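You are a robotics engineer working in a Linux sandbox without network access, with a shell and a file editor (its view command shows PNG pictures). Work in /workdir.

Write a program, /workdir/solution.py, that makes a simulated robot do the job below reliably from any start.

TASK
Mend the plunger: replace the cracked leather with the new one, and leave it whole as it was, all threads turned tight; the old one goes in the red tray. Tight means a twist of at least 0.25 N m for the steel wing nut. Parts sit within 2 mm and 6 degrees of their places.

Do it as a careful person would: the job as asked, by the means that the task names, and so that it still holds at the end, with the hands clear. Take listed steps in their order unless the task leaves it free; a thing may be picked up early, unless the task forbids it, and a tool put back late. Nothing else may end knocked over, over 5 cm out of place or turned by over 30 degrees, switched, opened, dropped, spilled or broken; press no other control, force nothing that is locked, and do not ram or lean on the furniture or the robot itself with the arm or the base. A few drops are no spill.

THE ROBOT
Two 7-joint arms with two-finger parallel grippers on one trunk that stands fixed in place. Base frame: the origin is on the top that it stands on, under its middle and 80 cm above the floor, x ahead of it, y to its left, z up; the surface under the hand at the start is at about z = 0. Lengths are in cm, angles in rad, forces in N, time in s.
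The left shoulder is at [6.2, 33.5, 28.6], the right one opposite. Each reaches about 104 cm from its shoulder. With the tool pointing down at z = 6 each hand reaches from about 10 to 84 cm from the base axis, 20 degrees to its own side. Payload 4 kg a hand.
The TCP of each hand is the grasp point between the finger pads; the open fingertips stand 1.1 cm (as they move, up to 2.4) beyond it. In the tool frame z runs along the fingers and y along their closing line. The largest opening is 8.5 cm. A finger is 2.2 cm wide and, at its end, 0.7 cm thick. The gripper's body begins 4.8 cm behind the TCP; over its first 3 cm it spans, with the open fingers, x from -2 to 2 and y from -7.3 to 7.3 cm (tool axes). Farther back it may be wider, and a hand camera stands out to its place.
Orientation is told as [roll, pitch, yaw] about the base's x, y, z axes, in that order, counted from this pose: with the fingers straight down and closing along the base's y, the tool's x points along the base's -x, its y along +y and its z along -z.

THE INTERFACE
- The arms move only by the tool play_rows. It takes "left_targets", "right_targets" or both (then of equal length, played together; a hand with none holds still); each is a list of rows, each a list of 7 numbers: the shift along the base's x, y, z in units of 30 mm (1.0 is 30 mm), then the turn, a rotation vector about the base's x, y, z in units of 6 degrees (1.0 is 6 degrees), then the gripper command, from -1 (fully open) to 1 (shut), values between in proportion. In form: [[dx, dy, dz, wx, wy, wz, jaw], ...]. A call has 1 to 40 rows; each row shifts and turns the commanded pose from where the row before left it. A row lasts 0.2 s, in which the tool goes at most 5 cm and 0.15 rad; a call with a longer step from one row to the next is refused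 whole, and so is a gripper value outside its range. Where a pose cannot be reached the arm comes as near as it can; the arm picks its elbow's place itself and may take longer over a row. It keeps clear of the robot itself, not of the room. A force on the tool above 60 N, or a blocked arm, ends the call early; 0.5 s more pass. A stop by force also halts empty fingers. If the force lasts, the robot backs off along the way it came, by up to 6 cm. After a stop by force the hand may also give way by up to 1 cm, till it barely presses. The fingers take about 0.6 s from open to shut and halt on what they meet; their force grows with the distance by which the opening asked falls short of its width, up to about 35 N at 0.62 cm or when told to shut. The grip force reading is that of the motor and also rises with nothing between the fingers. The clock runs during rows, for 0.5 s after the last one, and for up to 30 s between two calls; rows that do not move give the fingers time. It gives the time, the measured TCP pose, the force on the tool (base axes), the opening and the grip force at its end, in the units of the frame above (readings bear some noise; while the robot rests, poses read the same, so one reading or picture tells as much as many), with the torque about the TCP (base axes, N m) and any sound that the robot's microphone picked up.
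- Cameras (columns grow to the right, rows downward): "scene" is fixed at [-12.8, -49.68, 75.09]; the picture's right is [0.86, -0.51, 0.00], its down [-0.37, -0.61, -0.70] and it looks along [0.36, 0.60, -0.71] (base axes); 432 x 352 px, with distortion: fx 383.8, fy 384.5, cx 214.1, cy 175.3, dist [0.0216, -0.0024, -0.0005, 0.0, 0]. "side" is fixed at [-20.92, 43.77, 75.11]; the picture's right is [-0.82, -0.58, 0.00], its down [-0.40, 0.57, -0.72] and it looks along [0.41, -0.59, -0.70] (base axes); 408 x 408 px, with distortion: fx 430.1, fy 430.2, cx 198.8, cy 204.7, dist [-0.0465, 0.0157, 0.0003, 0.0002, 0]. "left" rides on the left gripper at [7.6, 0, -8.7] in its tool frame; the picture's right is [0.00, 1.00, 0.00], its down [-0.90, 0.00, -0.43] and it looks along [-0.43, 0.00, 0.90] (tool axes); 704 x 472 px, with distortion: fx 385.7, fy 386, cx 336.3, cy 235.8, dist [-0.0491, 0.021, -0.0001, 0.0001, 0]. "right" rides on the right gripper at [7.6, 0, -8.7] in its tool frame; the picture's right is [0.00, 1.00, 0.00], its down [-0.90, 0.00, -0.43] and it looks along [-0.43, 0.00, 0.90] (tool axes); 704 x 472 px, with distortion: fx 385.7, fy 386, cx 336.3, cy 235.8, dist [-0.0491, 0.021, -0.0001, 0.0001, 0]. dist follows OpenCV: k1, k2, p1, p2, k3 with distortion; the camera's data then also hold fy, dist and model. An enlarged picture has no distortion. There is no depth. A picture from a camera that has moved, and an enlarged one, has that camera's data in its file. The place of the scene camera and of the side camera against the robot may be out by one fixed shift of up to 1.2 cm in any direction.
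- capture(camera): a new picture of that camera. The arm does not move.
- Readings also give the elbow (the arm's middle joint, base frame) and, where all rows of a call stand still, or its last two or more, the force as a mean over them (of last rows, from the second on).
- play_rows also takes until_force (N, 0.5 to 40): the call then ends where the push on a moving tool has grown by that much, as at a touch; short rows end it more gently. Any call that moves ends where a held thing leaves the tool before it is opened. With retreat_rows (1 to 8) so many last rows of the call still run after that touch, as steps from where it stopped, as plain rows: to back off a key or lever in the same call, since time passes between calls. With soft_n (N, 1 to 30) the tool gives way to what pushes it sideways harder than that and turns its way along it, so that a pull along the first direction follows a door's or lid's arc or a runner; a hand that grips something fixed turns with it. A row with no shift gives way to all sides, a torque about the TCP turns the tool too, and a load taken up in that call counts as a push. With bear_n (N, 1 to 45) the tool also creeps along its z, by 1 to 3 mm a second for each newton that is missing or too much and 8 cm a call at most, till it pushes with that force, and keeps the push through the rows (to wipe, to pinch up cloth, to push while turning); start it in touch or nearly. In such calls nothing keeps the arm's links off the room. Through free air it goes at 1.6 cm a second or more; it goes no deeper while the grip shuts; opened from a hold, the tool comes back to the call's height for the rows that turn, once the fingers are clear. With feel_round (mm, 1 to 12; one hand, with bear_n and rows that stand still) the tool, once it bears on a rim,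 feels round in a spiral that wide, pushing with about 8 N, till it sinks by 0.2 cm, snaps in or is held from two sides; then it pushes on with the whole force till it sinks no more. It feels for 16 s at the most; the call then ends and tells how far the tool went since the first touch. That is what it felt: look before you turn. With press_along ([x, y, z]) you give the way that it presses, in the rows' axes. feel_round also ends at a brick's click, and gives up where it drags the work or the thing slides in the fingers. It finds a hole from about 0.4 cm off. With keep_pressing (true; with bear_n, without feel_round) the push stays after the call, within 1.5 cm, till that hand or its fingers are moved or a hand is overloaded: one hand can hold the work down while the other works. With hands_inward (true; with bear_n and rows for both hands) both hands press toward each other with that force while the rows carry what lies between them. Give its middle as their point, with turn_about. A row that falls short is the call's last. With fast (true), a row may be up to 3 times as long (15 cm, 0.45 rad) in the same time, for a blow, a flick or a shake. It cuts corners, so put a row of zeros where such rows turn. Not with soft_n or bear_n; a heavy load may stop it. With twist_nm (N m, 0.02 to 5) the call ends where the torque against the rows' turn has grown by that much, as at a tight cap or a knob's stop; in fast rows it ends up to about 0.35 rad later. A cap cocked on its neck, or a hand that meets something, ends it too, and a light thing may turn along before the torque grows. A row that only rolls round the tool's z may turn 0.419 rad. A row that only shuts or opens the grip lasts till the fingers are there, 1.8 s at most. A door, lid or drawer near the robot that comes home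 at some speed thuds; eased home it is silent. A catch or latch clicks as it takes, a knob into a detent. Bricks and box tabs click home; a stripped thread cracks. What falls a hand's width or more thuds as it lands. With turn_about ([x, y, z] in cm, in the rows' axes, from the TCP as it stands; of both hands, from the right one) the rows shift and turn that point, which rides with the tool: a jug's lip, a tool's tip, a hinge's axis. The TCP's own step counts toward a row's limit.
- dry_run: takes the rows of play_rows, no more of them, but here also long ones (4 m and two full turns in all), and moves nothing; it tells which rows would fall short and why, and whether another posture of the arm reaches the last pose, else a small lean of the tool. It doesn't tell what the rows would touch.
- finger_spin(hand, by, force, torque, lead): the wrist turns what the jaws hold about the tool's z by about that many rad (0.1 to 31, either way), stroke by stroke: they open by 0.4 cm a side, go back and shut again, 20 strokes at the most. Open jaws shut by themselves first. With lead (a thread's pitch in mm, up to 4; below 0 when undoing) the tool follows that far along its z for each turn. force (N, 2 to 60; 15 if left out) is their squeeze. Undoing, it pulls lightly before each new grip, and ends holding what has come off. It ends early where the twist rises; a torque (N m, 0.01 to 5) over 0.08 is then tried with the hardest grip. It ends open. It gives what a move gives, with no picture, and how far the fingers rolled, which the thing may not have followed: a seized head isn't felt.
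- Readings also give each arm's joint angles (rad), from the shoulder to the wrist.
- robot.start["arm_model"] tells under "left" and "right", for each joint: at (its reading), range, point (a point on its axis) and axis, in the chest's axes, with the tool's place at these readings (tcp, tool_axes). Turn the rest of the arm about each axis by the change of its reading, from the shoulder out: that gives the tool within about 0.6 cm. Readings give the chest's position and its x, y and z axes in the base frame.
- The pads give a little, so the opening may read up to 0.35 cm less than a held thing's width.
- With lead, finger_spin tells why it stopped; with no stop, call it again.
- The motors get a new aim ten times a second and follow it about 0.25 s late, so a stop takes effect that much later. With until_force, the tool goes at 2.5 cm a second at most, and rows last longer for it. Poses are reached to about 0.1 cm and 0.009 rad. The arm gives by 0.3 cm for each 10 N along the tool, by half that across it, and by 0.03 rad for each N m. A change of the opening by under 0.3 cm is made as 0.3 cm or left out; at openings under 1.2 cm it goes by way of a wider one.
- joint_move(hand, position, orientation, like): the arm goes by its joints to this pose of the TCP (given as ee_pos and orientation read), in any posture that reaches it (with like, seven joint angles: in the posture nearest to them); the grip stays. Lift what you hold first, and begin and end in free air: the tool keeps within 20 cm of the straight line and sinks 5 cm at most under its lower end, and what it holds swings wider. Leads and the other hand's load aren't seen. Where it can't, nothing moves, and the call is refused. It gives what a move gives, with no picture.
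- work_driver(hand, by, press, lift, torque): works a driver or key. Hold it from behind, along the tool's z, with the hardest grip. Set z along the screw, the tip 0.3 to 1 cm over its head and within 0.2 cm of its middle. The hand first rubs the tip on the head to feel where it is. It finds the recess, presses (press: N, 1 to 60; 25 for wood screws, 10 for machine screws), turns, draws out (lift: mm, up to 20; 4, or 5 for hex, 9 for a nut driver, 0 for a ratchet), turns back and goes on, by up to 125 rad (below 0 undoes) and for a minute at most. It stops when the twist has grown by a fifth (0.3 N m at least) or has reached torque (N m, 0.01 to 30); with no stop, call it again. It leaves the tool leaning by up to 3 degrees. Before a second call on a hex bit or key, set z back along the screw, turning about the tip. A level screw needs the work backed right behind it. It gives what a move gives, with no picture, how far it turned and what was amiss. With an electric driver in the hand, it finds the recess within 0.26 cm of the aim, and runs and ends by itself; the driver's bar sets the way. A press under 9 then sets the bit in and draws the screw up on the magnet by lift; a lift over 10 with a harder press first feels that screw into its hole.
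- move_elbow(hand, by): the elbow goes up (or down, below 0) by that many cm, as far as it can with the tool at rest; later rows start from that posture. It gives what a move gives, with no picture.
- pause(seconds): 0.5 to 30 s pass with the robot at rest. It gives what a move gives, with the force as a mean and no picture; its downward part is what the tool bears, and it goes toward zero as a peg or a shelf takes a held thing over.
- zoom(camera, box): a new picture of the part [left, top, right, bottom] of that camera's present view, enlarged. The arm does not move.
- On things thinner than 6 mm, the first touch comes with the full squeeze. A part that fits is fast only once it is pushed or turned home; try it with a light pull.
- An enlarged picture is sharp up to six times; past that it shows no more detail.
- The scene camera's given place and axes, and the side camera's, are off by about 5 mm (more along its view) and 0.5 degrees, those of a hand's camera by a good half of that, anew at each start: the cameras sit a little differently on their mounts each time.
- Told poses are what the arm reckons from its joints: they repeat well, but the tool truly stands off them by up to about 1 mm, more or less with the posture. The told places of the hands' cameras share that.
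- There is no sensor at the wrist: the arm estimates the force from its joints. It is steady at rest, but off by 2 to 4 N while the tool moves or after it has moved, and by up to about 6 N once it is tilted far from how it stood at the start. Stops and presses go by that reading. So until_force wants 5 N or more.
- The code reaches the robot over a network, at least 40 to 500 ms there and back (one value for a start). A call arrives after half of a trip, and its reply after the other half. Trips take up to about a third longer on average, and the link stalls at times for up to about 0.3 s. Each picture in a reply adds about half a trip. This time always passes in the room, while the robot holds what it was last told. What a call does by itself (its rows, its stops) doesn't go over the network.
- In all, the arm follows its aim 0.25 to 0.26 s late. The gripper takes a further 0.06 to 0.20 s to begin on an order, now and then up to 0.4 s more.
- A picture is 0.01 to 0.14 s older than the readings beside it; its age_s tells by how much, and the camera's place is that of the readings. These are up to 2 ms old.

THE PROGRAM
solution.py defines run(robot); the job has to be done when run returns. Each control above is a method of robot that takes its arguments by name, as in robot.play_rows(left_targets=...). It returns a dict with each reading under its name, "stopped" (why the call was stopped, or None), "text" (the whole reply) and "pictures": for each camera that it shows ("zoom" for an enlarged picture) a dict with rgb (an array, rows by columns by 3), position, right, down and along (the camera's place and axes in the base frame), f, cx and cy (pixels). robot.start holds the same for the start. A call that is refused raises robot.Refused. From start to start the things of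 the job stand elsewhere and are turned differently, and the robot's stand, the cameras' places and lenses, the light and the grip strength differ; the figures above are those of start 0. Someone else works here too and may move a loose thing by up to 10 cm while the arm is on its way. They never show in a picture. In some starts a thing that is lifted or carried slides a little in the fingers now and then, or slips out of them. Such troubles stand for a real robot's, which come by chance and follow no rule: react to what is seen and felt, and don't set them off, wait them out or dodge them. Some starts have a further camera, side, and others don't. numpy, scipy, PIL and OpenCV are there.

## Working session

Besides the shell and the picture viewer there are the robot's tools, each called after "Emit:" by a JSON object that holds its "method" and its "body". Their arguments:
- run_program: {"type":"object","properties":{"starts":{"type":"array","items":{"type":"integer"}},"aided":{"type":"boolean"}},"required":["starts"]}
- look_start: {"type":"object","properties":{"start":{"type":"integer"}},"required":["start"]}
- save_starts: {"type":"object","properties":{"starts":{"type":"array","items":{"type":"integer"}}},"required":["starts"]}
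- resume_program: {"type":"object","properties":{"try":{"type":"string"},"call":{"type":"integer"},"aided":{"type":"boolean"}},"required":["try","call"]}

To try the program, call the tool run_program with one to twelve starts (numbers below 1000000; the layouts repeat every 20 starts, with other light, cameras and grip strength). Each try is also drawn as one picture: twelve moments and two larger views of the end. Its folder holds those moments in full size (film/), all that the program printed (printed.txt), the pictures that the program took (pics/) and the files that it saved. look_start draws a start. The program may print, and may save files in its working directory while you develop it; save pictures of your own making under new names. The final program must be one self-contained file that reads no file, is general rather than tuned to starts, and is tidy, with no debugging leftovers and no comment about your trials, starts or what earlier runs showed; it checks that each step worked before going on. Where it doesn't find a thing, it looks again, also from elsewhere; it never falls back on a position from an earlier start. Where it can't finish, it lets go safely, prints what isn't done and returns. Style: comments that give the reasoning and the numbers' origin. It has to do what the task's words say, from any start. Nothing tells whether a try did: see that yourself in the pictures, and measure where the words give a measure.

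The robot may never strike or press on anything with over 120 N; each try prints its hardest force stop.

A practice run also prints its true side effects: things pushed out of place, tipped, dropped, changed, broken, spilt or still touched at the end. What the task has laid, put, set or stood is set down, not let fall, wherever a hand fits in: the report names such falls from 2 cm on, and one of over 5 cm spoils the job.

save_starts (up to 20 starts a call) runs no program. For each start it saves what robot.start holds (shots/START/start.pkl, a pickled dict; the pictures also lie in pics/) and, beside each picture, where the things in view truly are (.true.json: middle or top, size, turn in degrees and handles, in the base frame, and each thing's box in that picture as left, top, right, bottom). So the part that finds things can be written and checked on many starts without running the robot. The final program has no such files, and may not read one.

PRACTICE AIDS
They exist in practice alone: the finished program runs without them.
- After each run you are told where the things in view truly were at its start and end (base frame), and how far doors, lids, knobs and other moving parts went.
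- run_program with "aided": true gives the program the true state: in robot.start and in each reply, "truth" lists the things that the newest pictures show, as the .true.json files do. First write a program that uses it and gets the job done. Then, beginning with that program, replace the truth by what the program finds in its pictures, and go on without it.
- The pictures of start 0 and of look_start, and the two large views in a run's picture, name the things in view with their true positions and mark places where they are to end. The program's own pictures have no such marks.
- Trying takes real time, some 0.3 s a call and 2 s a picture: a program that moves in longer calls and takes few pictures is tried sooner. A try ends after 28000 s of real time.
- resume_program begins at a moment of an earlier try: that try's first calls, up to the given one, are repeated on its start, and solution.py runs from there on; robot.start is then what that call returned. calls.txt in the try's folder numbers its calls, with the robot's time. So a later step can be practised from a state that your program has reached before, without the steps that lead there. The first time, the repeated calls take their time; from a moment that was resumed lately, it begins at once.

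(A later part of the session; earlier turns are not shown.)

View /tmp/m_scene0.png

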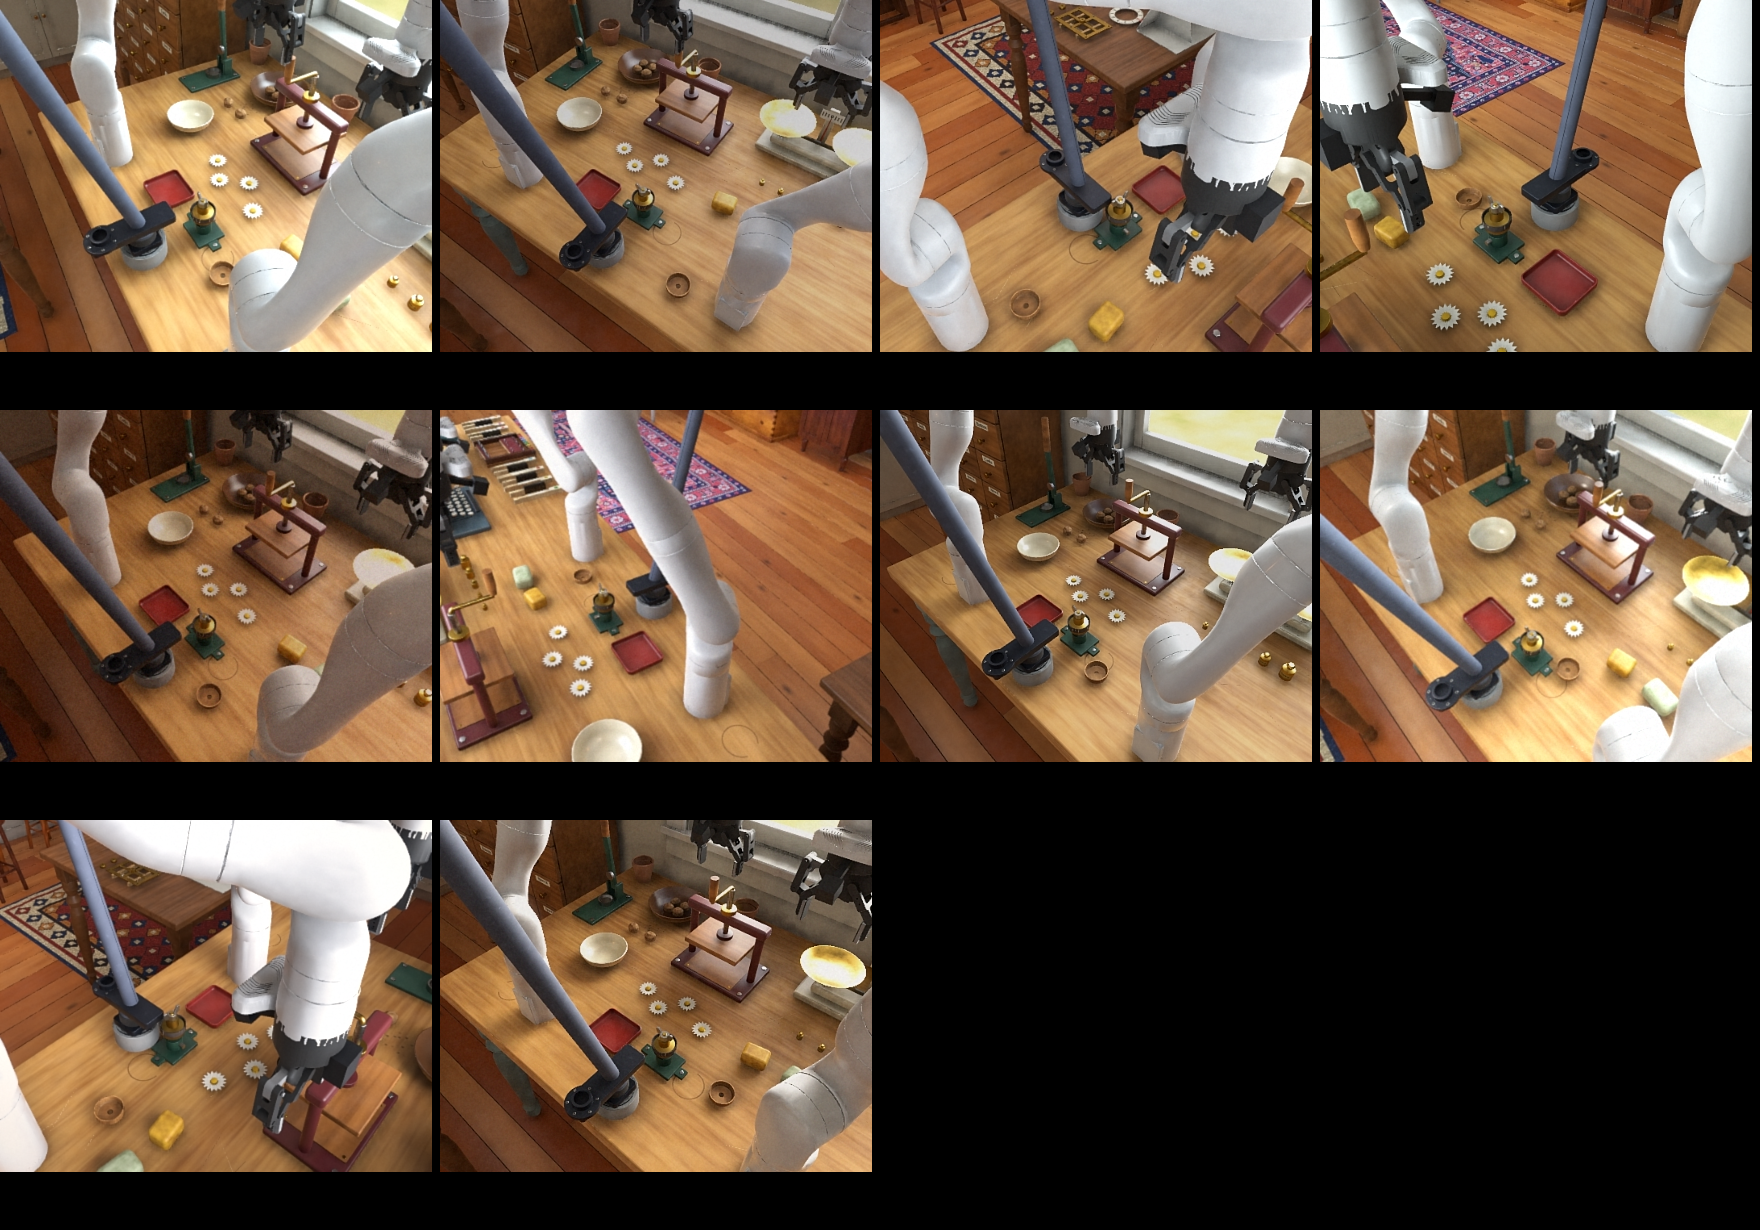

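View /tmp/m_scene1.png

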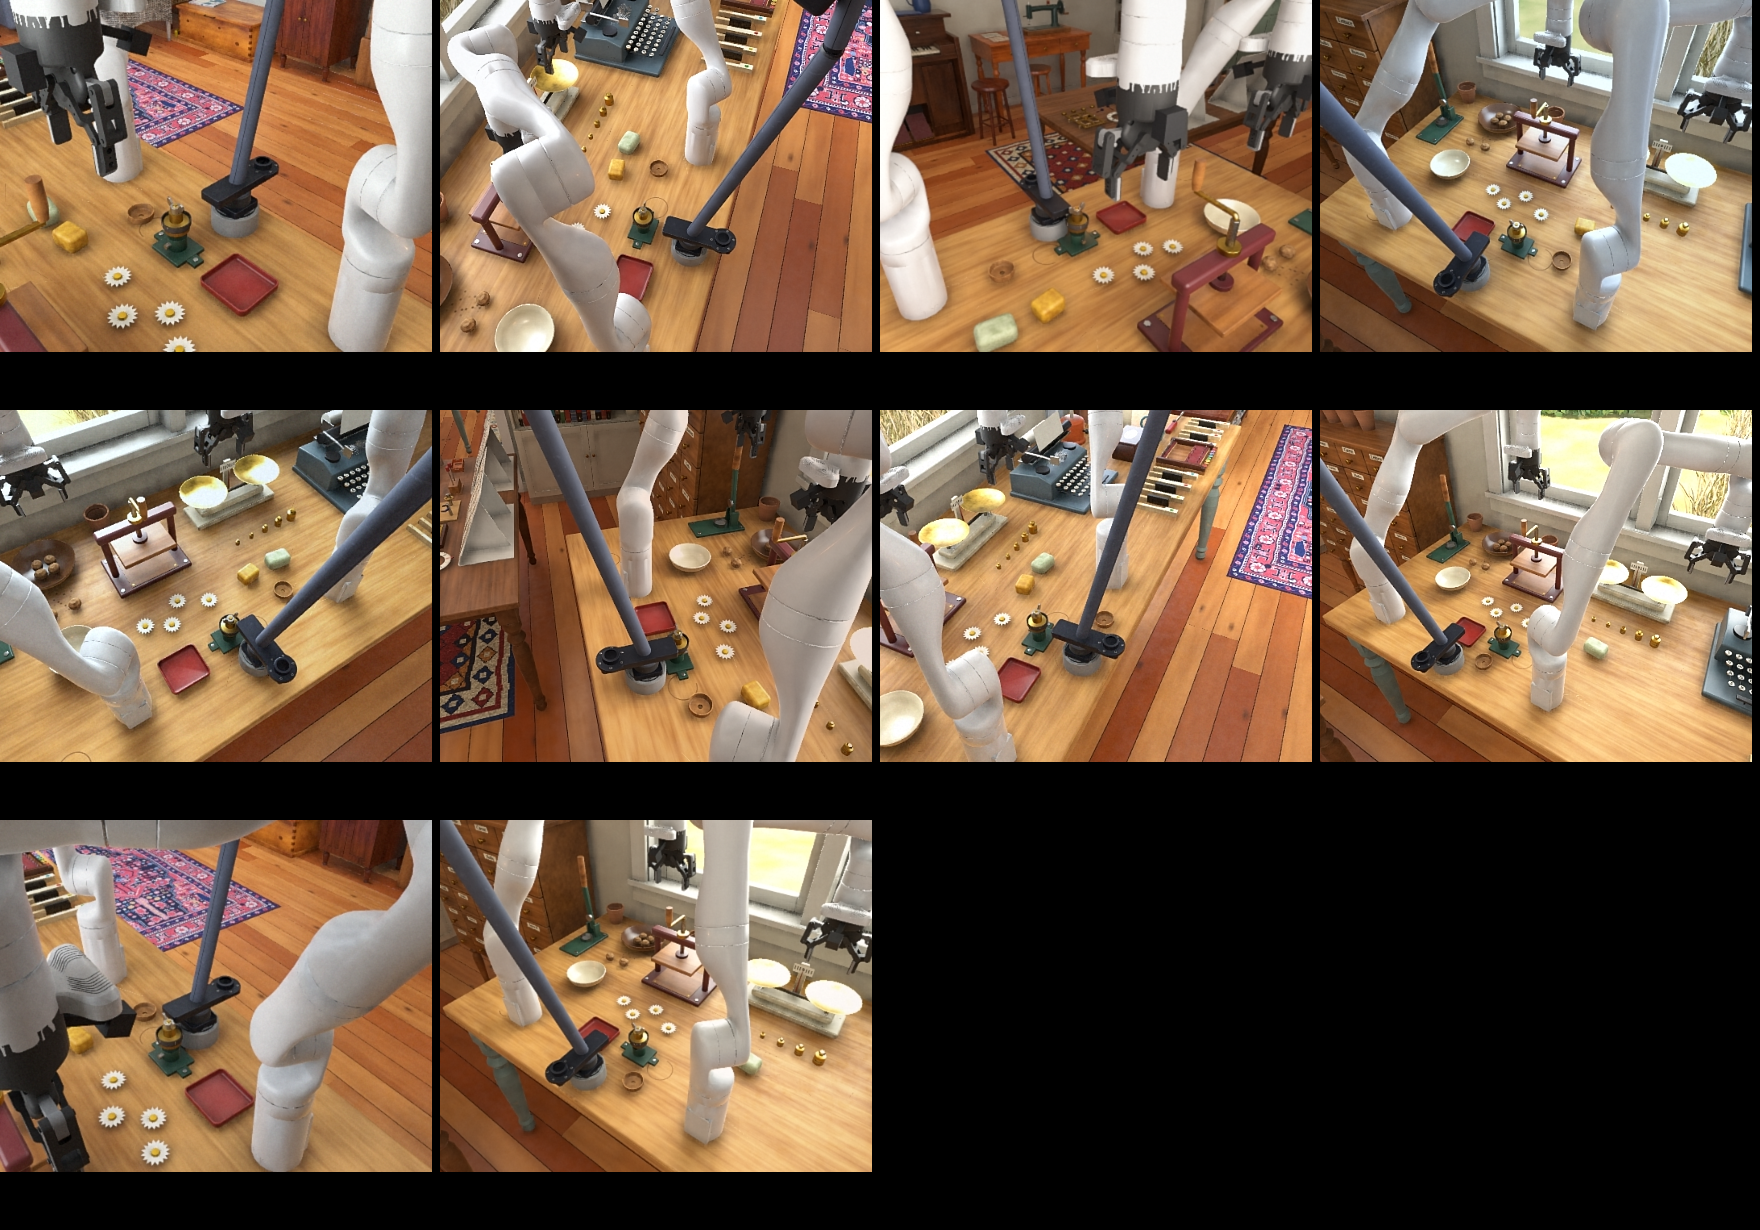

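```bash
cd /workdir; mkdir -p dev; cat > dev/base.py <<'E'
import numpy as np, cv2
from scipy.spatial.transform import Rotation as Rot
R0=np.diag([-1.,1.,-1.])
def rot_of(o): return Rot.from_euler('xyz',o).as_matrix()@R0
def yawR(deg,tilt=0):
    return Rot.from_euler('z',deg,degrees=True).as_matrix()@Rot.from_euler('y',tilt,degrees=True).as_matrix()@R0
def proj(p,P):
    d=np.atleast_2d(P)-np.array(p['position'])
    x=d@np.array(p['right']);y=d@np.array(p['down']);z=d@np.array(p['along'])
    x,y=x/z,y/z
    k=p.get('dist')
    if k is not None:
        r2=x*x+y*y; s=1+k[0]*r2+k[1]*r2*r2
        x,y=x*s+2*k[2]*x*y+k[3]*(r2+2*x*x),y*s+k[2]*(r2+2*y*y)+2*k[3]*x*y
    return np.c_[p['cx']+p['f']*x,p['cy']+p.get('fy',p['f'])*y]
class Bot:
    def __init__(s,robot):
        s.r=robot; s.last=robot.start; s.jaw={'left':-1,'right':-1}
    def pos(s,h): return np.array(s.last[h+'_ee_pos'],float)
    def rot(s,h): return rot_of(s.last[h+'_orientation'])
    def call(s,name,**k):
        r=getattr(s.r,name)(**k)
        if 'left_ee_pos' in r: s.last=r
        return r
    def show(s,h,tag=''):
        r=s.last
        print(tag,'t',r['t'],r[h+'_ee_pos'],r[h+'_orientation'],'F',r[h+'_force'],'T',r[h+'_wrist_torque'],'o',r[h+'_opening'],r[h+'_gripper_force'],'q',r[h+'_joint angles'],'stop',r['stopped'],list(r.get('pictures',{})))
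    def go(s,h,p=None,R=None,jaw=None,step=4.,rv=None,n=None,**k):
        if jaw is not None: s.jaw[h]=jaw
        d=np.zeros(3) if p is None else np.array(p,float)-s.pos(h)
        if rv is None: rv=np.zeros(3) if R is None else Rot.from_matrix(R@s.rot(h).T).as_rotvec()
        rv=np.array(rv,float)
        if n is None: n=int(max(1,np.ceil(np.linalg.norm(d)/step),np.ceil(np.linalg.norm(rv)/.14)))
        rows=[[*map(float,d/n/3),*map(float,np.degrees(rv)/n/6),float(s.jaw[h])]]*n
        for i in range(0,n,40): r=s.call('play_rows',**{h+'_targets':rows[i:i+40]},**k)
        s.show(h,'go'); return r
    def zoom(s,cam,pic,P,half):
        u,v=proj(pic,P)[0]
        H,W=pic['rgb'].shape[:2]
        box=[int(max(0,u-half)),int(max(0,v-half)),int(min(W,u+half)),int(min(H,v+half))]
        return s.r.zoom(camera=cam,box=box)
def truth(robot,name):
    for t in robot.start['truth']:
        if t['name']==name: return np.array(t.get('centre',t.get('top')))
E
cat dev/base.py > solution.py; cat >> solution.py <<'E'
def run(robot):
    b=Bot(robot)
    P=np.array([14,-2,8.])
    for c in ('scene','side'):
        r=b.zoom(c,robot.start['pictures'][c],P,36); print(r['text']); print({k:v for k,v in r['pictures']['zoom'].items() if k!='rgb'}, r['pictures']['zoom']['rgb'].shape)
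    b.go('right',[26,-14,30],rv=[0,0,-np.pi/2])
    r=b.go('right',[18,-2,25],rv=[0,0,-np.pi/2]); print(r['text'])
    r=robot.capture(camera='right'); print(r['text'])
    b.zoom('right',r['pictures']['right'],P,110)
    r=b.go('right',[14,-2,17],yawR(180))
    r=robot.capture(camera='right')
    r=b.zoom('right',r['pictures']['right'],P,110); print({k:v for k,v in r['pictures']['zoom'].items() if k!='rgb'}, r['pictures']['zoom']['rgb'].shape)
    r=b.go('right',[19,-2,16],yawR(180,-30))
    r=robot.capture(camera='right')
    b.zoom('right',r['pictures']['right'],P,110)
    r=b.go('right',[22,-2,11],yawR(180,-45))
    r=robot.capture(camera='right')
    b.zoom('right',r['pictures']['right'],P,110)
    r=b.go('right',[20,-8,18],yawR(180))
    r=b.go('right',[11.6,-14.3,12],yawR(180))
    r=robot.capture(camera='right')
    b.zoom('right',r['pictures']['right'],[11.6,-14.3,1],90)
E
```

```text
(no output)
```

Emit:
{"method": "run_program", "body": {"starts": [0], "aided": true}}

```text
start 0: the program ran to its end; ended at 15 s after 19 calls; force stops 0; side effects: none; picture: runs/002_start0/film.png
truly, at the start (base frame, cm): new leather middle [11.6, -14.3, 0.9], turned 33.0 degrees; brass spreader middle [14.0, -2.0, 8.1], turned -90.0 degrees; steel wing nut middle [14.0, -2.0, 10.8], turned -90.0 degrees; cracked leather middle [14.0, -2.0, 7.1], turned -90.0 degrees; scrap tray top [12.5, 13.0, 0.4], turned -90.0 degrees; flower press crank middle [43.0, 6.0, 28.4], turned to 0.0 degrees (shut 0.0, open 1800.0); flower press platen middle [49.0, 6.0, 11.5], slid to 0.0 (shut 0.0, open 8.6); 20 gram weight middle [41.0, -23.0, 1.0], turned -90.0 degrees; 20 gram weight middle [41.0, -28.5, 1.0], turned -90.0 degrees; beeswax block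 middle [28.0, -18.0, 1.9], turned -80.0 degrees; 50 gram weight middle [41.0, -34.0, 1.4], turned -90.0 degrees; olive soap cake middle [28.0, -29.0, 2.0], turned -98.0 degrees; daisy head middle [31.5, 4.5, 0.7], turned -10.0 degrees; daisy head middle [29.0, 16.0, 0.7], turned -90.0 degrees; daisy head middle [25.5, 9.5, 0.7], turned -50.0 degrees; 100 gram weight middle [41.0, -39.5, 1.8], turned -90.0 degrees
truly, at the end (base frame, cm): new leather middle [11.6, -14.3, 0.9], turned 33.0 degrees; brass spreader middle [14.0, -2.0, 8.1], turned -90.0 degrees; steel wing nut middle [14.0, -2.0, 10.8], turned -90.0 degrees; cracked leather middle [14.0, -2.0, 7.1], turned -90.0 degrees; scrap tray top [12.5, 13.0, 0.4], turned -90.0 degrees; flower press crank middle [43.0, 6.0, 28.4], turned to 0.0 degrees (shut 0.0, open 1800.0); beeswax block middle [28.0, -18.0, 1.9], turned -80.0 degrees; daisy head middle [27.0, -3.5, 0.7], turned 30.0 degrees; olive soap cake middle [28.0, -29.0, 2.0], turned -98.0 degrees; flower press platen middle [49.0, 6.0, 11.5], slid to 0.0 (shut 0.0, open 8.6); daisy head middle [31.5, 4.5, 0.7], turned -10.0 degrees; red tray middle [12.5, 13.0, 0.9], turned -90.0 degrees; daisy head middle [25.5, 9.5, 0.7], turned -50.0 degrees; 20 gram weight middle [41.0, -23.0, 1.0], turned -90.0 degrees; 20 gram weight middle [41.0, -28.5, 1.0], turned -90.0 degrees; daisy head middle [29.0, 16.0, 0.7], turned -90.0 degrees
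truly, parts that move: flower press crank turns from 0 (shut) to 1800 (open) degrees: 0 at the start, 0 to 0 on the way, 0 at the end; flower press platen slides from 0 (shut) to 86 (open) mm: 0 at the start, 0 to 0 on the way, 0 at the end
; it has an f, cx and cy of its own
{'position': array([-20.92,  43.77,  75.11]), 'right': array([-0.818 , -0.5752,  0.    ]), 'down': array([-0.4001,  0.569 , -0.7184]), 'along': array([ 0.4133, -0.5877, -0.6956]), 'f': 2432.9, 'cx': 270.8, 'cy': -18.6, 'age_s': 0.019} (408, 408, 3)
go t 3.5 [26.03, -13.98, 29.97] [0.002, -0.005, -1.571] F [1.4, 0.3, -0.2] T [-0.04, 0.39, 0.0] o 8.52 0.0 q [-0.307, -0.058, -0.993, 1.913, -0.045, 1.264, 0.901] stop None []
go t 6.5 [18.04, -1.95, 25.01] [0.003, 0.0, -3.14] F [0.7, 0.9, -0.2] T [-0.02, 0.07, 0.07] o 8.52 0.0 q [0.44, 0.227, -0.904, 1.894, 0.197, 1.117, -1.417] stop None []
t: 6.5
left_ee_pos: [36.69, 8.17, 35.11]
left_orientation: [0.002, 0.001, 0.0]
left_force: [-0.1, -0.1, 0.1]
left_wrist_torque: [0.03, 0.01, 0.0]
left_opening: 8.52
left_gripper_force: 0.1
left_joint angles: [0.452, 0.215, -0.288, 1.484, 0.061, 1.456, 2.402]
left_elbow: [14.09, 29.71, 69.7]
right_ee_pos: [18.04, -1.95, 25.01]
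right_orientation: [0.003, 0.0, -3.14]
right_force: [0.7, 0.9, -0.2]
right_wrist_torque: [-0.02, 0.07, 0.07]
right_opening: 8.52
right_gripper_force: 0.0
right_joint angles: [0.44, 0.227, -0.904, 1.894, 0.197, 1.117, -1.417]
right_elbow: [14.39, -29.9, 69.68]
right joints allow a turn about the tool's z of: [1.745, -5.585]
chest position: [0.0, -0.01, 28.59]
chest axes: [[1.0, 0.0, 0.0], [0.0, 1.0, 0.0], [0.0, 0.0, 1.0]]
taken
go t 8.2 [13.91, -2.1, 16.97] [0.0, 0.002, 3.136] F [1.2, 0.6, -0.1] T [-0.04, 0.29, -0.02] o 8.52 0.1 q [0.648, 0.33, -0.834, 2.093, 0.328, 0.848, -1.681] stop None []
{'position': array([21.49, -2.06, 25.72]), 'right': array([-0.0046, -1.    , -0.0033]), 'down': array([-0.9033,  0.0027,  0.4289]), 'along': array([-0.4289,  0.0049, -0.9033]), 'f': 824.2, 'cx': 352.5, 'cy': 275.3, 'age_s': 0.03} (474, 704, 3)
go t 10.2 [18.65, -1.94, 16.17] [-0.007, -0.49, -3.14] F [0.0, 0.1, 0.8] T [0.08, 0.01, -0.04] o 8.52 0.0 q [0.216, 0.696, -0.967, 1.871, 0.131, 1.061, -1.199] stop None []
go t 11.4 [18.63, -1.95, 16.17] [-0.005, -0.489, -3.142] F [-0.2, 0.1, 0.9] T [0.06, -0.01, -0.05] o 8.52 0.0 q [0.22, 0.695, -0.965, 1.873, 0.133, 1.059, -1.201] stop None []
go t 13.5 [20.02, -7.92, 18.05] [-0.002, 0.007, -3.138] F [-0.2, 1.6, -1.0] T [-0.23, 0.1, -0.01] o 8.52 0.2 q [0.253, 0.241, -0.948, 2.164, 0.271, 0.848, -1.363] stop None []
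go t 14.9 [11.6, -14.39, 11.95] [0.005, -0.004, -3.138] F [1.5, 0.8, -0.6] T [-0.06, 0.21, 0.13] o 8.52 0.1 q [0.431, 0.208, -0.948, 2.51, 0.33, 0.538, -1.651] stop None []
```

```bash
cd /workdir; ls -R runs | head -80; head -c 1500 runs/002_start0/printed.txt; cat runs/002_start0/calls.txt | cut -c1-300
```

```text
runs:
002_start0

runs/002_start0:
calls.txt
film
film.png
pics
printed.txt
solution.py

runs/002_start0/film:
00_0s.png
01_0s.png
02_7s.png
03_7s.png
04_7s.png
05_7s.png
06_12s.png
07_12s.png
08_12s.png
09_12s.png
10_15s.png
11_15s.png

runs/002_start0/pics:
000_left.json
000_left.png
000_right.json
000_right.png
000_scene.json
000_scene.png
000_side.json
000_side.png
001_zoom.json
001_zoom.png
002_zoom.json
002_zoom.png
006_right.json
006_right.png
007_zoom.json
007_zoom.png
009_right.json
009_right.png
010_zoom.json
010_zoom.png
012_right.json
012_right.png
013_zoom.json
013_zoom.png
015_right.json
015_right.png
017_zoom.json
017_zoom.png
020_right.json
020_right.png
021_zoom.json
021_zoom.png
4.86 times; it has an f, cx and cy of its own
{'position': array([-12.8 , -49.68,  75.09]), 'right': array([ 0.8581, -0.5135,  0.    ]), 'down': array([-0.3662, -0.6119, -0.701 ]), 'along': array([ 0.36  ,  0.6015, -0.7131]), 'f': 1865.3, 'cx': 250.3, 'cy': 1.5, 'age_s': 0.029} (349, 432, 3)
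5.66 times; it has an f, cx and cy of its own
{'position': array([-20.92,  43.77,  75.11]), 'right': array([-0.818 , -0.5752,  0.    ]), 'down': array([-0.4001,  0.569 , -0.7184]), 'along': array([ 0.4133, -0.5877, -0.6956]), 'f': 2432.9, 'cx': 270.8, 'cy': -18.6, 'age_s': 0.019} (408, 408, 3)
go t 3.5 [26.03, -13.98, 29.97] [0.002, -0.005, -1.571] F [1.4, 0.3, -0.2] T [-0.04, 0.39, 0.0] o 8.52 0.0 q [-0.307, -0.058, -0.993, 1.913, -0.045, 1.264, 0.901] stop None []
go t 6.5 [18.04, -1.95, 25.01] [0.003, 0.0, -3.14] F [0.7, 0.9, -0.2] T [-0.02, 0.07, 0.07] o 8.52 0.0 q [0.44, 0.227, -0.904, 1.894, 0.197, 1.117, -1.417] stop None []
t: 6.5
left_ee_pos: [36.69, 8.17, 35.11]
left_orientation: [0.002, 0.001, 0.0]
left_force: [-0.1, -0.1, 0.1]
left_wrist_torque: [0.03, 0.01, 0.0]
left_opening: 8.52
left_gripper_force: 0.1
left_joint angles: [0.452, 0.215, -0.288, 1.484, 0.061, 1.456, 2.402]
left_elbow: [14.09, 29.71, 69.7]
right_ee_pos: [18.04, -1.95, 25.01]
right_orientation: [0.003, 0.0, -3.14]
right_force: [0.7, 0.9, -0.2]
right_wrist_torque: [-0.02, 0.07, 0.07]
right_opening: 8.52
right_gripper_force: 0.0
right_joint angles: [0.44, 0.227, -0.904, 1.894, 0.197, 1.117, -1.417]
right_elbow: [1 0.1 s zoom
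2 0.3 s zoom
3 3.5 s play_rows
4 6.5 s play_rows
5 6.7 s capture
6 6.9 s zoom
7 8.2 s play_rows
8 8.4 s capture
9 8.6 s zoom
10 10.2 s play_rows
11 10.3 s capture
12 10.5 s zoom
13 11.4 s play_rows
14 11.6 s capture
15 11.9 s zoom
16 13.5 s play_rows
17 14.9 s play_rows
18 15.1 s capture
19 15.3 s zoom
```

View /workdir/runs/002_start0/film.png

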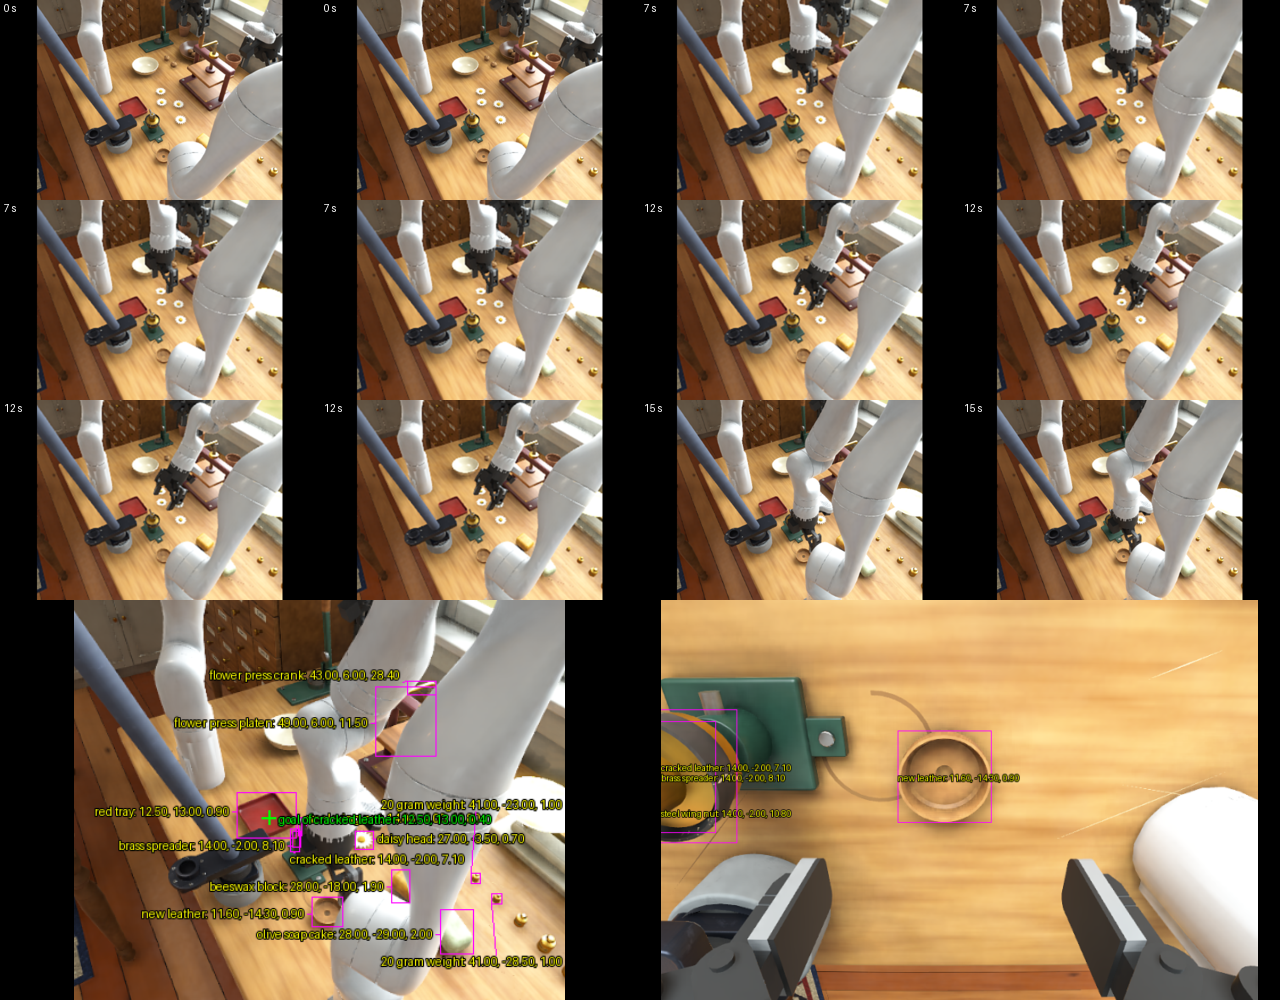

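```bash
cd /workdir; cat > dev/mont.py <<'E'
import sys
from PIL import Image, ImageDraw
def mont(files,out,cols=2,w=None):
    ims=[Image.open(f).convert('RGB') for f in files]
    if w: ims=[i.resize((w,int(i.height*w/i.width)),Image.LANCZOS) for i in ims]
    W=max(i.width for i in ims);H=max(i.height for i in ims)
    M=Image.new('RGB',(W*cols,H*((len(ims)+cols-1)//cols)))
    d=ImageDraw.Draw(M)
    for k,i in enumerate(ims):
        M.paste(i,((k%cols)*W,(k//cols)*H)); d.text(((k%cols)*W+3,(k//cols)*H+3),'/'.join(files[k].replace('runs/','').replace('/pics','').split('/')[-2:]),fill=(0,255,255))
    M.save(out)
if __name__=='__main__':
    mont(sys.argv[4:],sys.argv[1],int(sys.argv[2]),int(sys.argv[3]) or None)
E
P=runs/002_start0/pics; python dev/mont.py /tmp/a.png 2 704 $P/001_zoom.png $P/002_zoom.png $P/006_right.png $P/007_zoom.png; python dev/mont.py /tmp/b.png 2 0 $P/009_right.png $P/010_zoom.png $P/012_right.png $P/013_zoom.png $P/020_right.png $P/021_zoom.png
```

```text
(no output)
```

View /tmp/a.png

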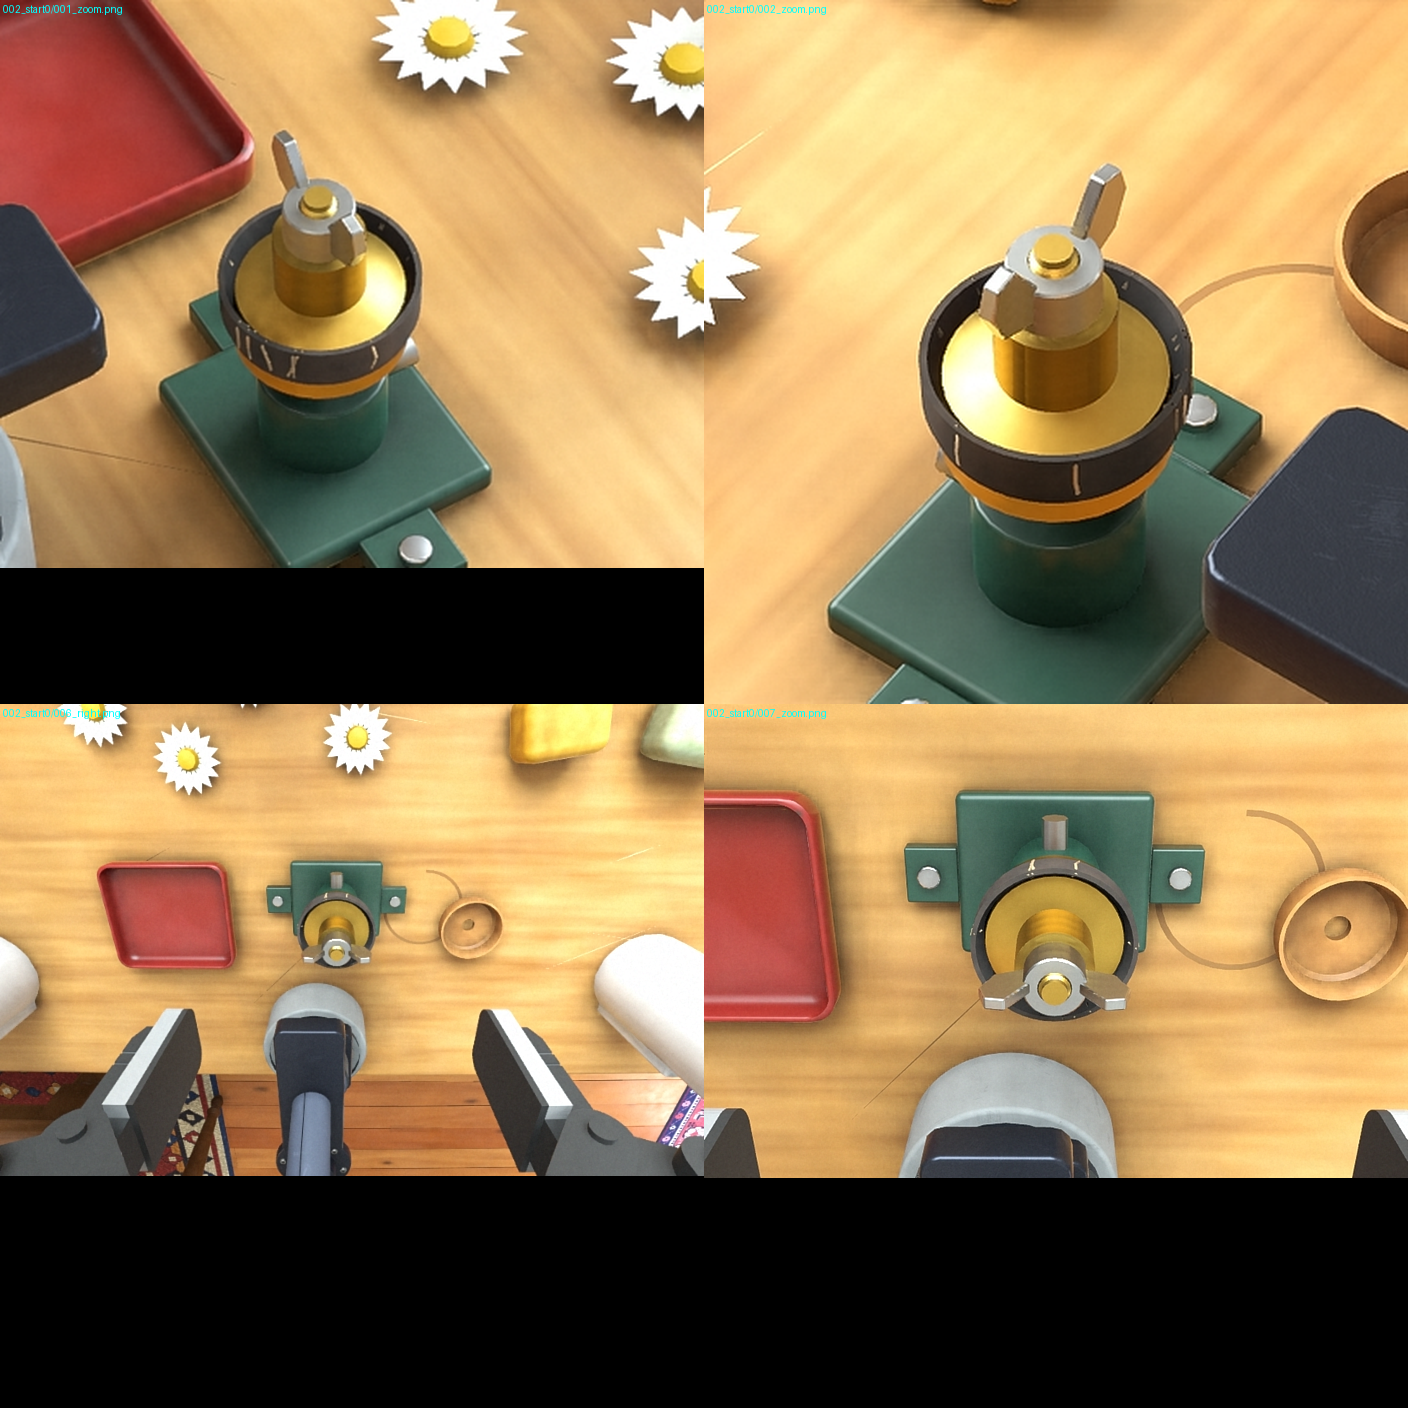

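View /tmp/b.png

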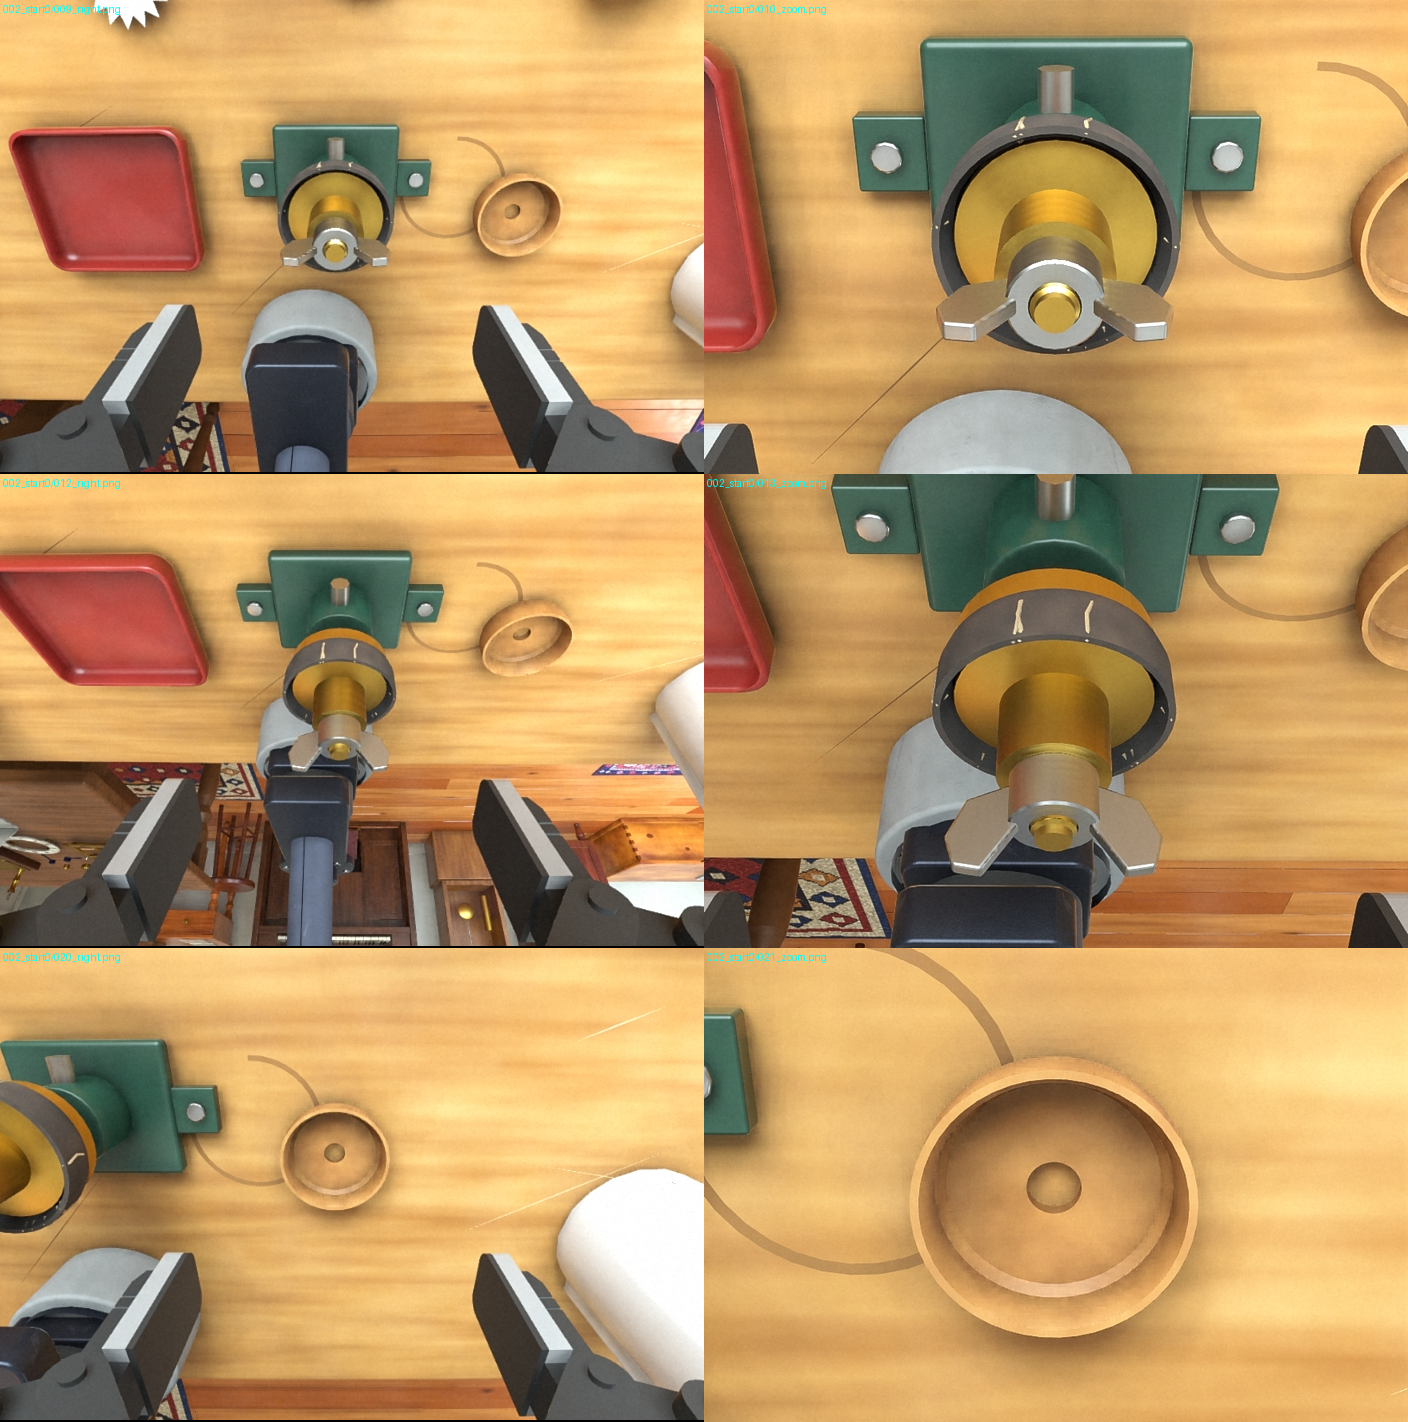

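```bash
cd /workdir; grep -h -o '"name": "new leather"[^}]*' shots/*/pics/*.true.json | grep -o '"tilt": [0-9]*' | sort | uniq -c
cat >> dev/base.py <<'E'
def tr(r,names=('wing','spreader','leather','tray')):
    for t in r.get('truth',[]):
        if any(n in t['name'] for n in names): print('    ',t['name'],t.get('centre',t.get('top')),'yaw',t.get('yaw'),'tilt',t.get('tilt'),t.get('foot_top_z'))
def extra(r):
    print('   TEXT:',[l for l in r['text'].split('\n') if not l.startswith(('left_','right_','chest','t:'))],'keys',[k for k in r if not k.startswith(('left_','right_','chest'))])
def jawfor(w): return float(np.clip(1-2*w/8.5,-1,1))
E
cat dev/base.py > solution.py; cat >> solution.py <<'E'
def run(robot):
    b=Bot(robot)
    P=np.array([14,-2,10.8])
    def look():
        r=robot.capture(camera='right'); tr(r,('wing','spreader'))
        b.zoom('right',r['pictures']['right'],b.pos('right')-[0,0,2],110)
        b.zoom('scene',robot.start['pictures']['scene'],P,36)
    b.go('right',[26,-14,30],rv=[0,0,-np.pi/2])
    r=b.go('right',[14,-2,20],rv=[0,0,-np.pi/2],jaw=jawfor(6))
    r=b.go('right',[14,-2,12.4],yawR(180),step=2)
    r=b.go('right',[14,-2,12.4],yawR(180)); extra(r)
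    look()
    r=b.call('finger_spin',hand='right',by=-6.28,force=25,lead=-1.5); b.show('right'); extra(r)
    look()
    for i in range(4):
        r=b.call('finger_spin',hand='right',by=-6.28,force=25,lead=-1.5); b.show('right'); extra(r)
        look()
        if r['right_gripper_force']>5: break
E
```

```text
     80 "tilt": 0
```

Emit:
{"method": "run_program", "body": {"starts": [0], "aided": true}}

```text
start 0: the program ran to its end; ended at 206 s after 27 calls; force stops 0; side effects: none; picture: runs/003_start0/film.png
truly, at the start (base frame, cm): new leather middle [11.6, -14.3, 0.9], turned 33.0 degrees; brass spreader middle [14.0, -2.0, 8.1], turned -90.0 degrees; steel wing nut middle [14.0, -2.0, 10.8], turned -90.0 degrees; cracked leather middle [14.0, -2.0, 7.1], turned -90.0 degrees; scrap tray top [12.5, 13.0, 0.4], turned -90.0 degrees; flower press crank middle [43.0, 6.0, 28.4], turned to 0.0 degrees (shut 0.0, open 1800.0); flower press platen middle [49.0, 6.0, 11.5], slid to 0.0 (shut 0.0, open 8.6); 20 gram weight middle [41.0, -23.0, 1.0], turned -90.0 degrees; 20 gram weight middle [41.0, -28.5, 1.0], turned -90.0 degrees; beeswax block middle [28.0, -18.0, 1.9], turned -80.0 degrees; 50 gram weight middle [41.0, -34.0, 1.4], turned -90.0 degrees; olive soap cake middle [28.0, -29.0, 2.0], turned -98.0 degrees; daisy head middle [31.5, 4.5, 0.7], turned -10.0 degrees; daisy head middle [29.0, 16.0, 0.7], turned -90.0 degrees; daisy head middle [25.5, 9.5, 0.7], turned -50.0 degrees; 100 gram weight middle [41.0, -39.5, 1.8], turned -90.0 degrees
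truly, at the end (base frame, cm): new leather middle [11.6, -14.3, 0.9], turned 33.0 degrees; brass spreader middle [14.0, -2.0, 8.1], turned -90.0 degrees; steel wing nut middle [14.0, -2.0, 11.5], turned -92.0 degrees; cracked leather middle [14.0, -2.0, 7.1], turned -90.0 degrees; scrap tray top [12.5, 13.0, 0.4], turned -90.0 degrees; flower press crank middle [43.0, 6.0, 28.4], turned to 0.0 degrees (shut 0.0, open 1800.0); daisy head middle [27.0, -3.5, 0.7], turned 30.0 degrees; red tray middle [12.5, 13.0, 0.9], turned -90.0 degrees; daisy head middle [25.5, 9.5, 0.7], turned -50.0 degrees; daisy head middle [31.5, 4.5, 0.7], turned -10.0 degrees; beeswax block middle [28.0, -18.0, 1.9], turned -80.0 degrees; daisy head middle [29.0, 16.0, 0.7], turned -90.0 degrees; flower press platen middle [49.0, 6.0, 11.5], slid to 0.0 (shut 0.0, open 8.6); olive soap cake middle [28.0, -29.0, 2.0], turned -98.0 degrees; 20 gram weight middle [41.0, -23.0, 1.0], turned -90.0 degrees; 20 gram weight middle [41.0, -28.5, 1.0], turned -90.0 degrees
truly, parts that move: flower press crank turns from 0 (shut) to 1800 (open) degrees: 0 at the start, 0 to 0 on the way, 0 at the end; flower press platen slides from 0 (shut) to 86 (open) mm: 0 at the start, 0 to 0 on the way, 0 at the end
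 stop None []
   TEXT: ["right joints allow a turn about the tool's z of: [2.793, -5.934]"] keys ['stopped', 'text', 't', "right joints allow a turn about the tool's z of", 'truth', 'pictures']
     brass spreader [14.0, -2.0, 8.1] yaw -90.0 tilt 0 [6.6, 9.6]
     steel wing nut [14.0, -2.0, 10.8] yaw -90.0 tilt 0 [9.6, 12.0]
 t 37.1 [13.97, -2.03, 12.54] [0.009, -0.002, 0.0] F [0.5, -0.2, -1.6] T [0.05, 0.15, 0.07] o 6.72 0.0 q [0.461, 0.67, -1.251, 2.161, 0.836, 0.923, 0.929] stop None []
   TEXT: ['fingers rolled: -6.283', 'strokes: 3'] keys ['stopped', 'text', 't', 'fingers rolled', 'strokes', 'truth', 'pictures']
     brass spreader [14.0, -2.0, 8.1] yaw -90.0 tilt 0 [6.6, 9.6]
     steel wing nut [14.0, -2.0, 10.9] yaw -91.0 tilt 0 [9.7, 12.1]
 t 78.5 [13.99, -2.03, 12.75] [0.023, 0.002, 0.0] F [0.9, 1.5, -0.4] T [-0.11, 0.35, 0.08] o 6.72 0.0 q [0.496, 0.567, -1.126, 2.173, 0.724, 0.819, 1.059] stop None []
   TEXT: ['fingers rolled: -6.283', 'strokes: 4'] keys ['stopped', 'text', 't', 'fingers rolled', 'strokes', 'truth', 'pictures']
     brass spreader [14.0, -2.0, 8.1] yaw -90.0 tilt 0 [6.6, 9.6]
     steel wing nut [14.0, -2.0, 11.1] yaw -91.0 tilt 0 [9.9, 12.3]
 t 120.8 [13.99, -2.05, 12.95] [0.019, 0.002, -0.007] F [0.6, 0.3, -0.7] T [0.04, 0.18, 0.05] o 6.72 0.0 q [0.497, 0.562, -1.122, 2.164, 0.709, 0.826, 1.068] stop None []
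   TEXT: ['fingers rolled: -6.283', 'strokes: 4'] keys ['stopped', 'text', 't', 'fingers rolled', 'strokes', 'truth', 'pictures']
     brass spreader [14.0, -2.0, 8.1] yaw -90.0 tilt 0 [6.6, 9.6]
     steel wing nut [14.0, -2.0, 11.2] yaw -91.0 tilt 0 [10.0, 12.4]
 t 163.2 [14.04, -2.04, 13.07] [0.016, 0.005, -0.011] F [0.8, 1.3, -0.9] T [-0.34, 0.31, 0.12] o 6.72 0.0 q [0.497, 0.557, -1.115, 2.159, 0.693, 0.827, 1.082] stop None []
   TEXT: ['fingers rolled: -6.283', 'strokes: 4'] keys ['stopped', 'text', 't', 'fingers rolled', 'strokes', 'truth', 'pictures']
     brass spreader [14.0, -2.0, 8.1] yaw -90.0 tilt 0 [6.6, 9.6]
     steel wing nut [14.0, -2.0, 11.4] yaw -92.0 tilt 0 [10.2, 12.6]
 t 205.3 [14.0, -2.03, 13.23] [0.01, 0.005, -0.014] F [1.1, 0.1, -0.6] T [-0.08, 0.26, 0.09] o 6.72 0.0 q [0.503, 0.553, -1.114, 2.152, 0.681, 0.838, 1.087] stop None []
   TEXT: ['fingers rolled: -6.283', 'strokes: 4'] keys ['stopped', 'text', 't', 'fingers rolled', 'strokes', 'truth', 'pictures']
     brass spreader [14.0, -2.0, 8.1] yaw -90.0 tilt 0 [6.6, 9.6]
     steel wing nut [14.0, -2.0, 11.5] yaw -92.0 tilt 0 [10.3, 12.7]
```

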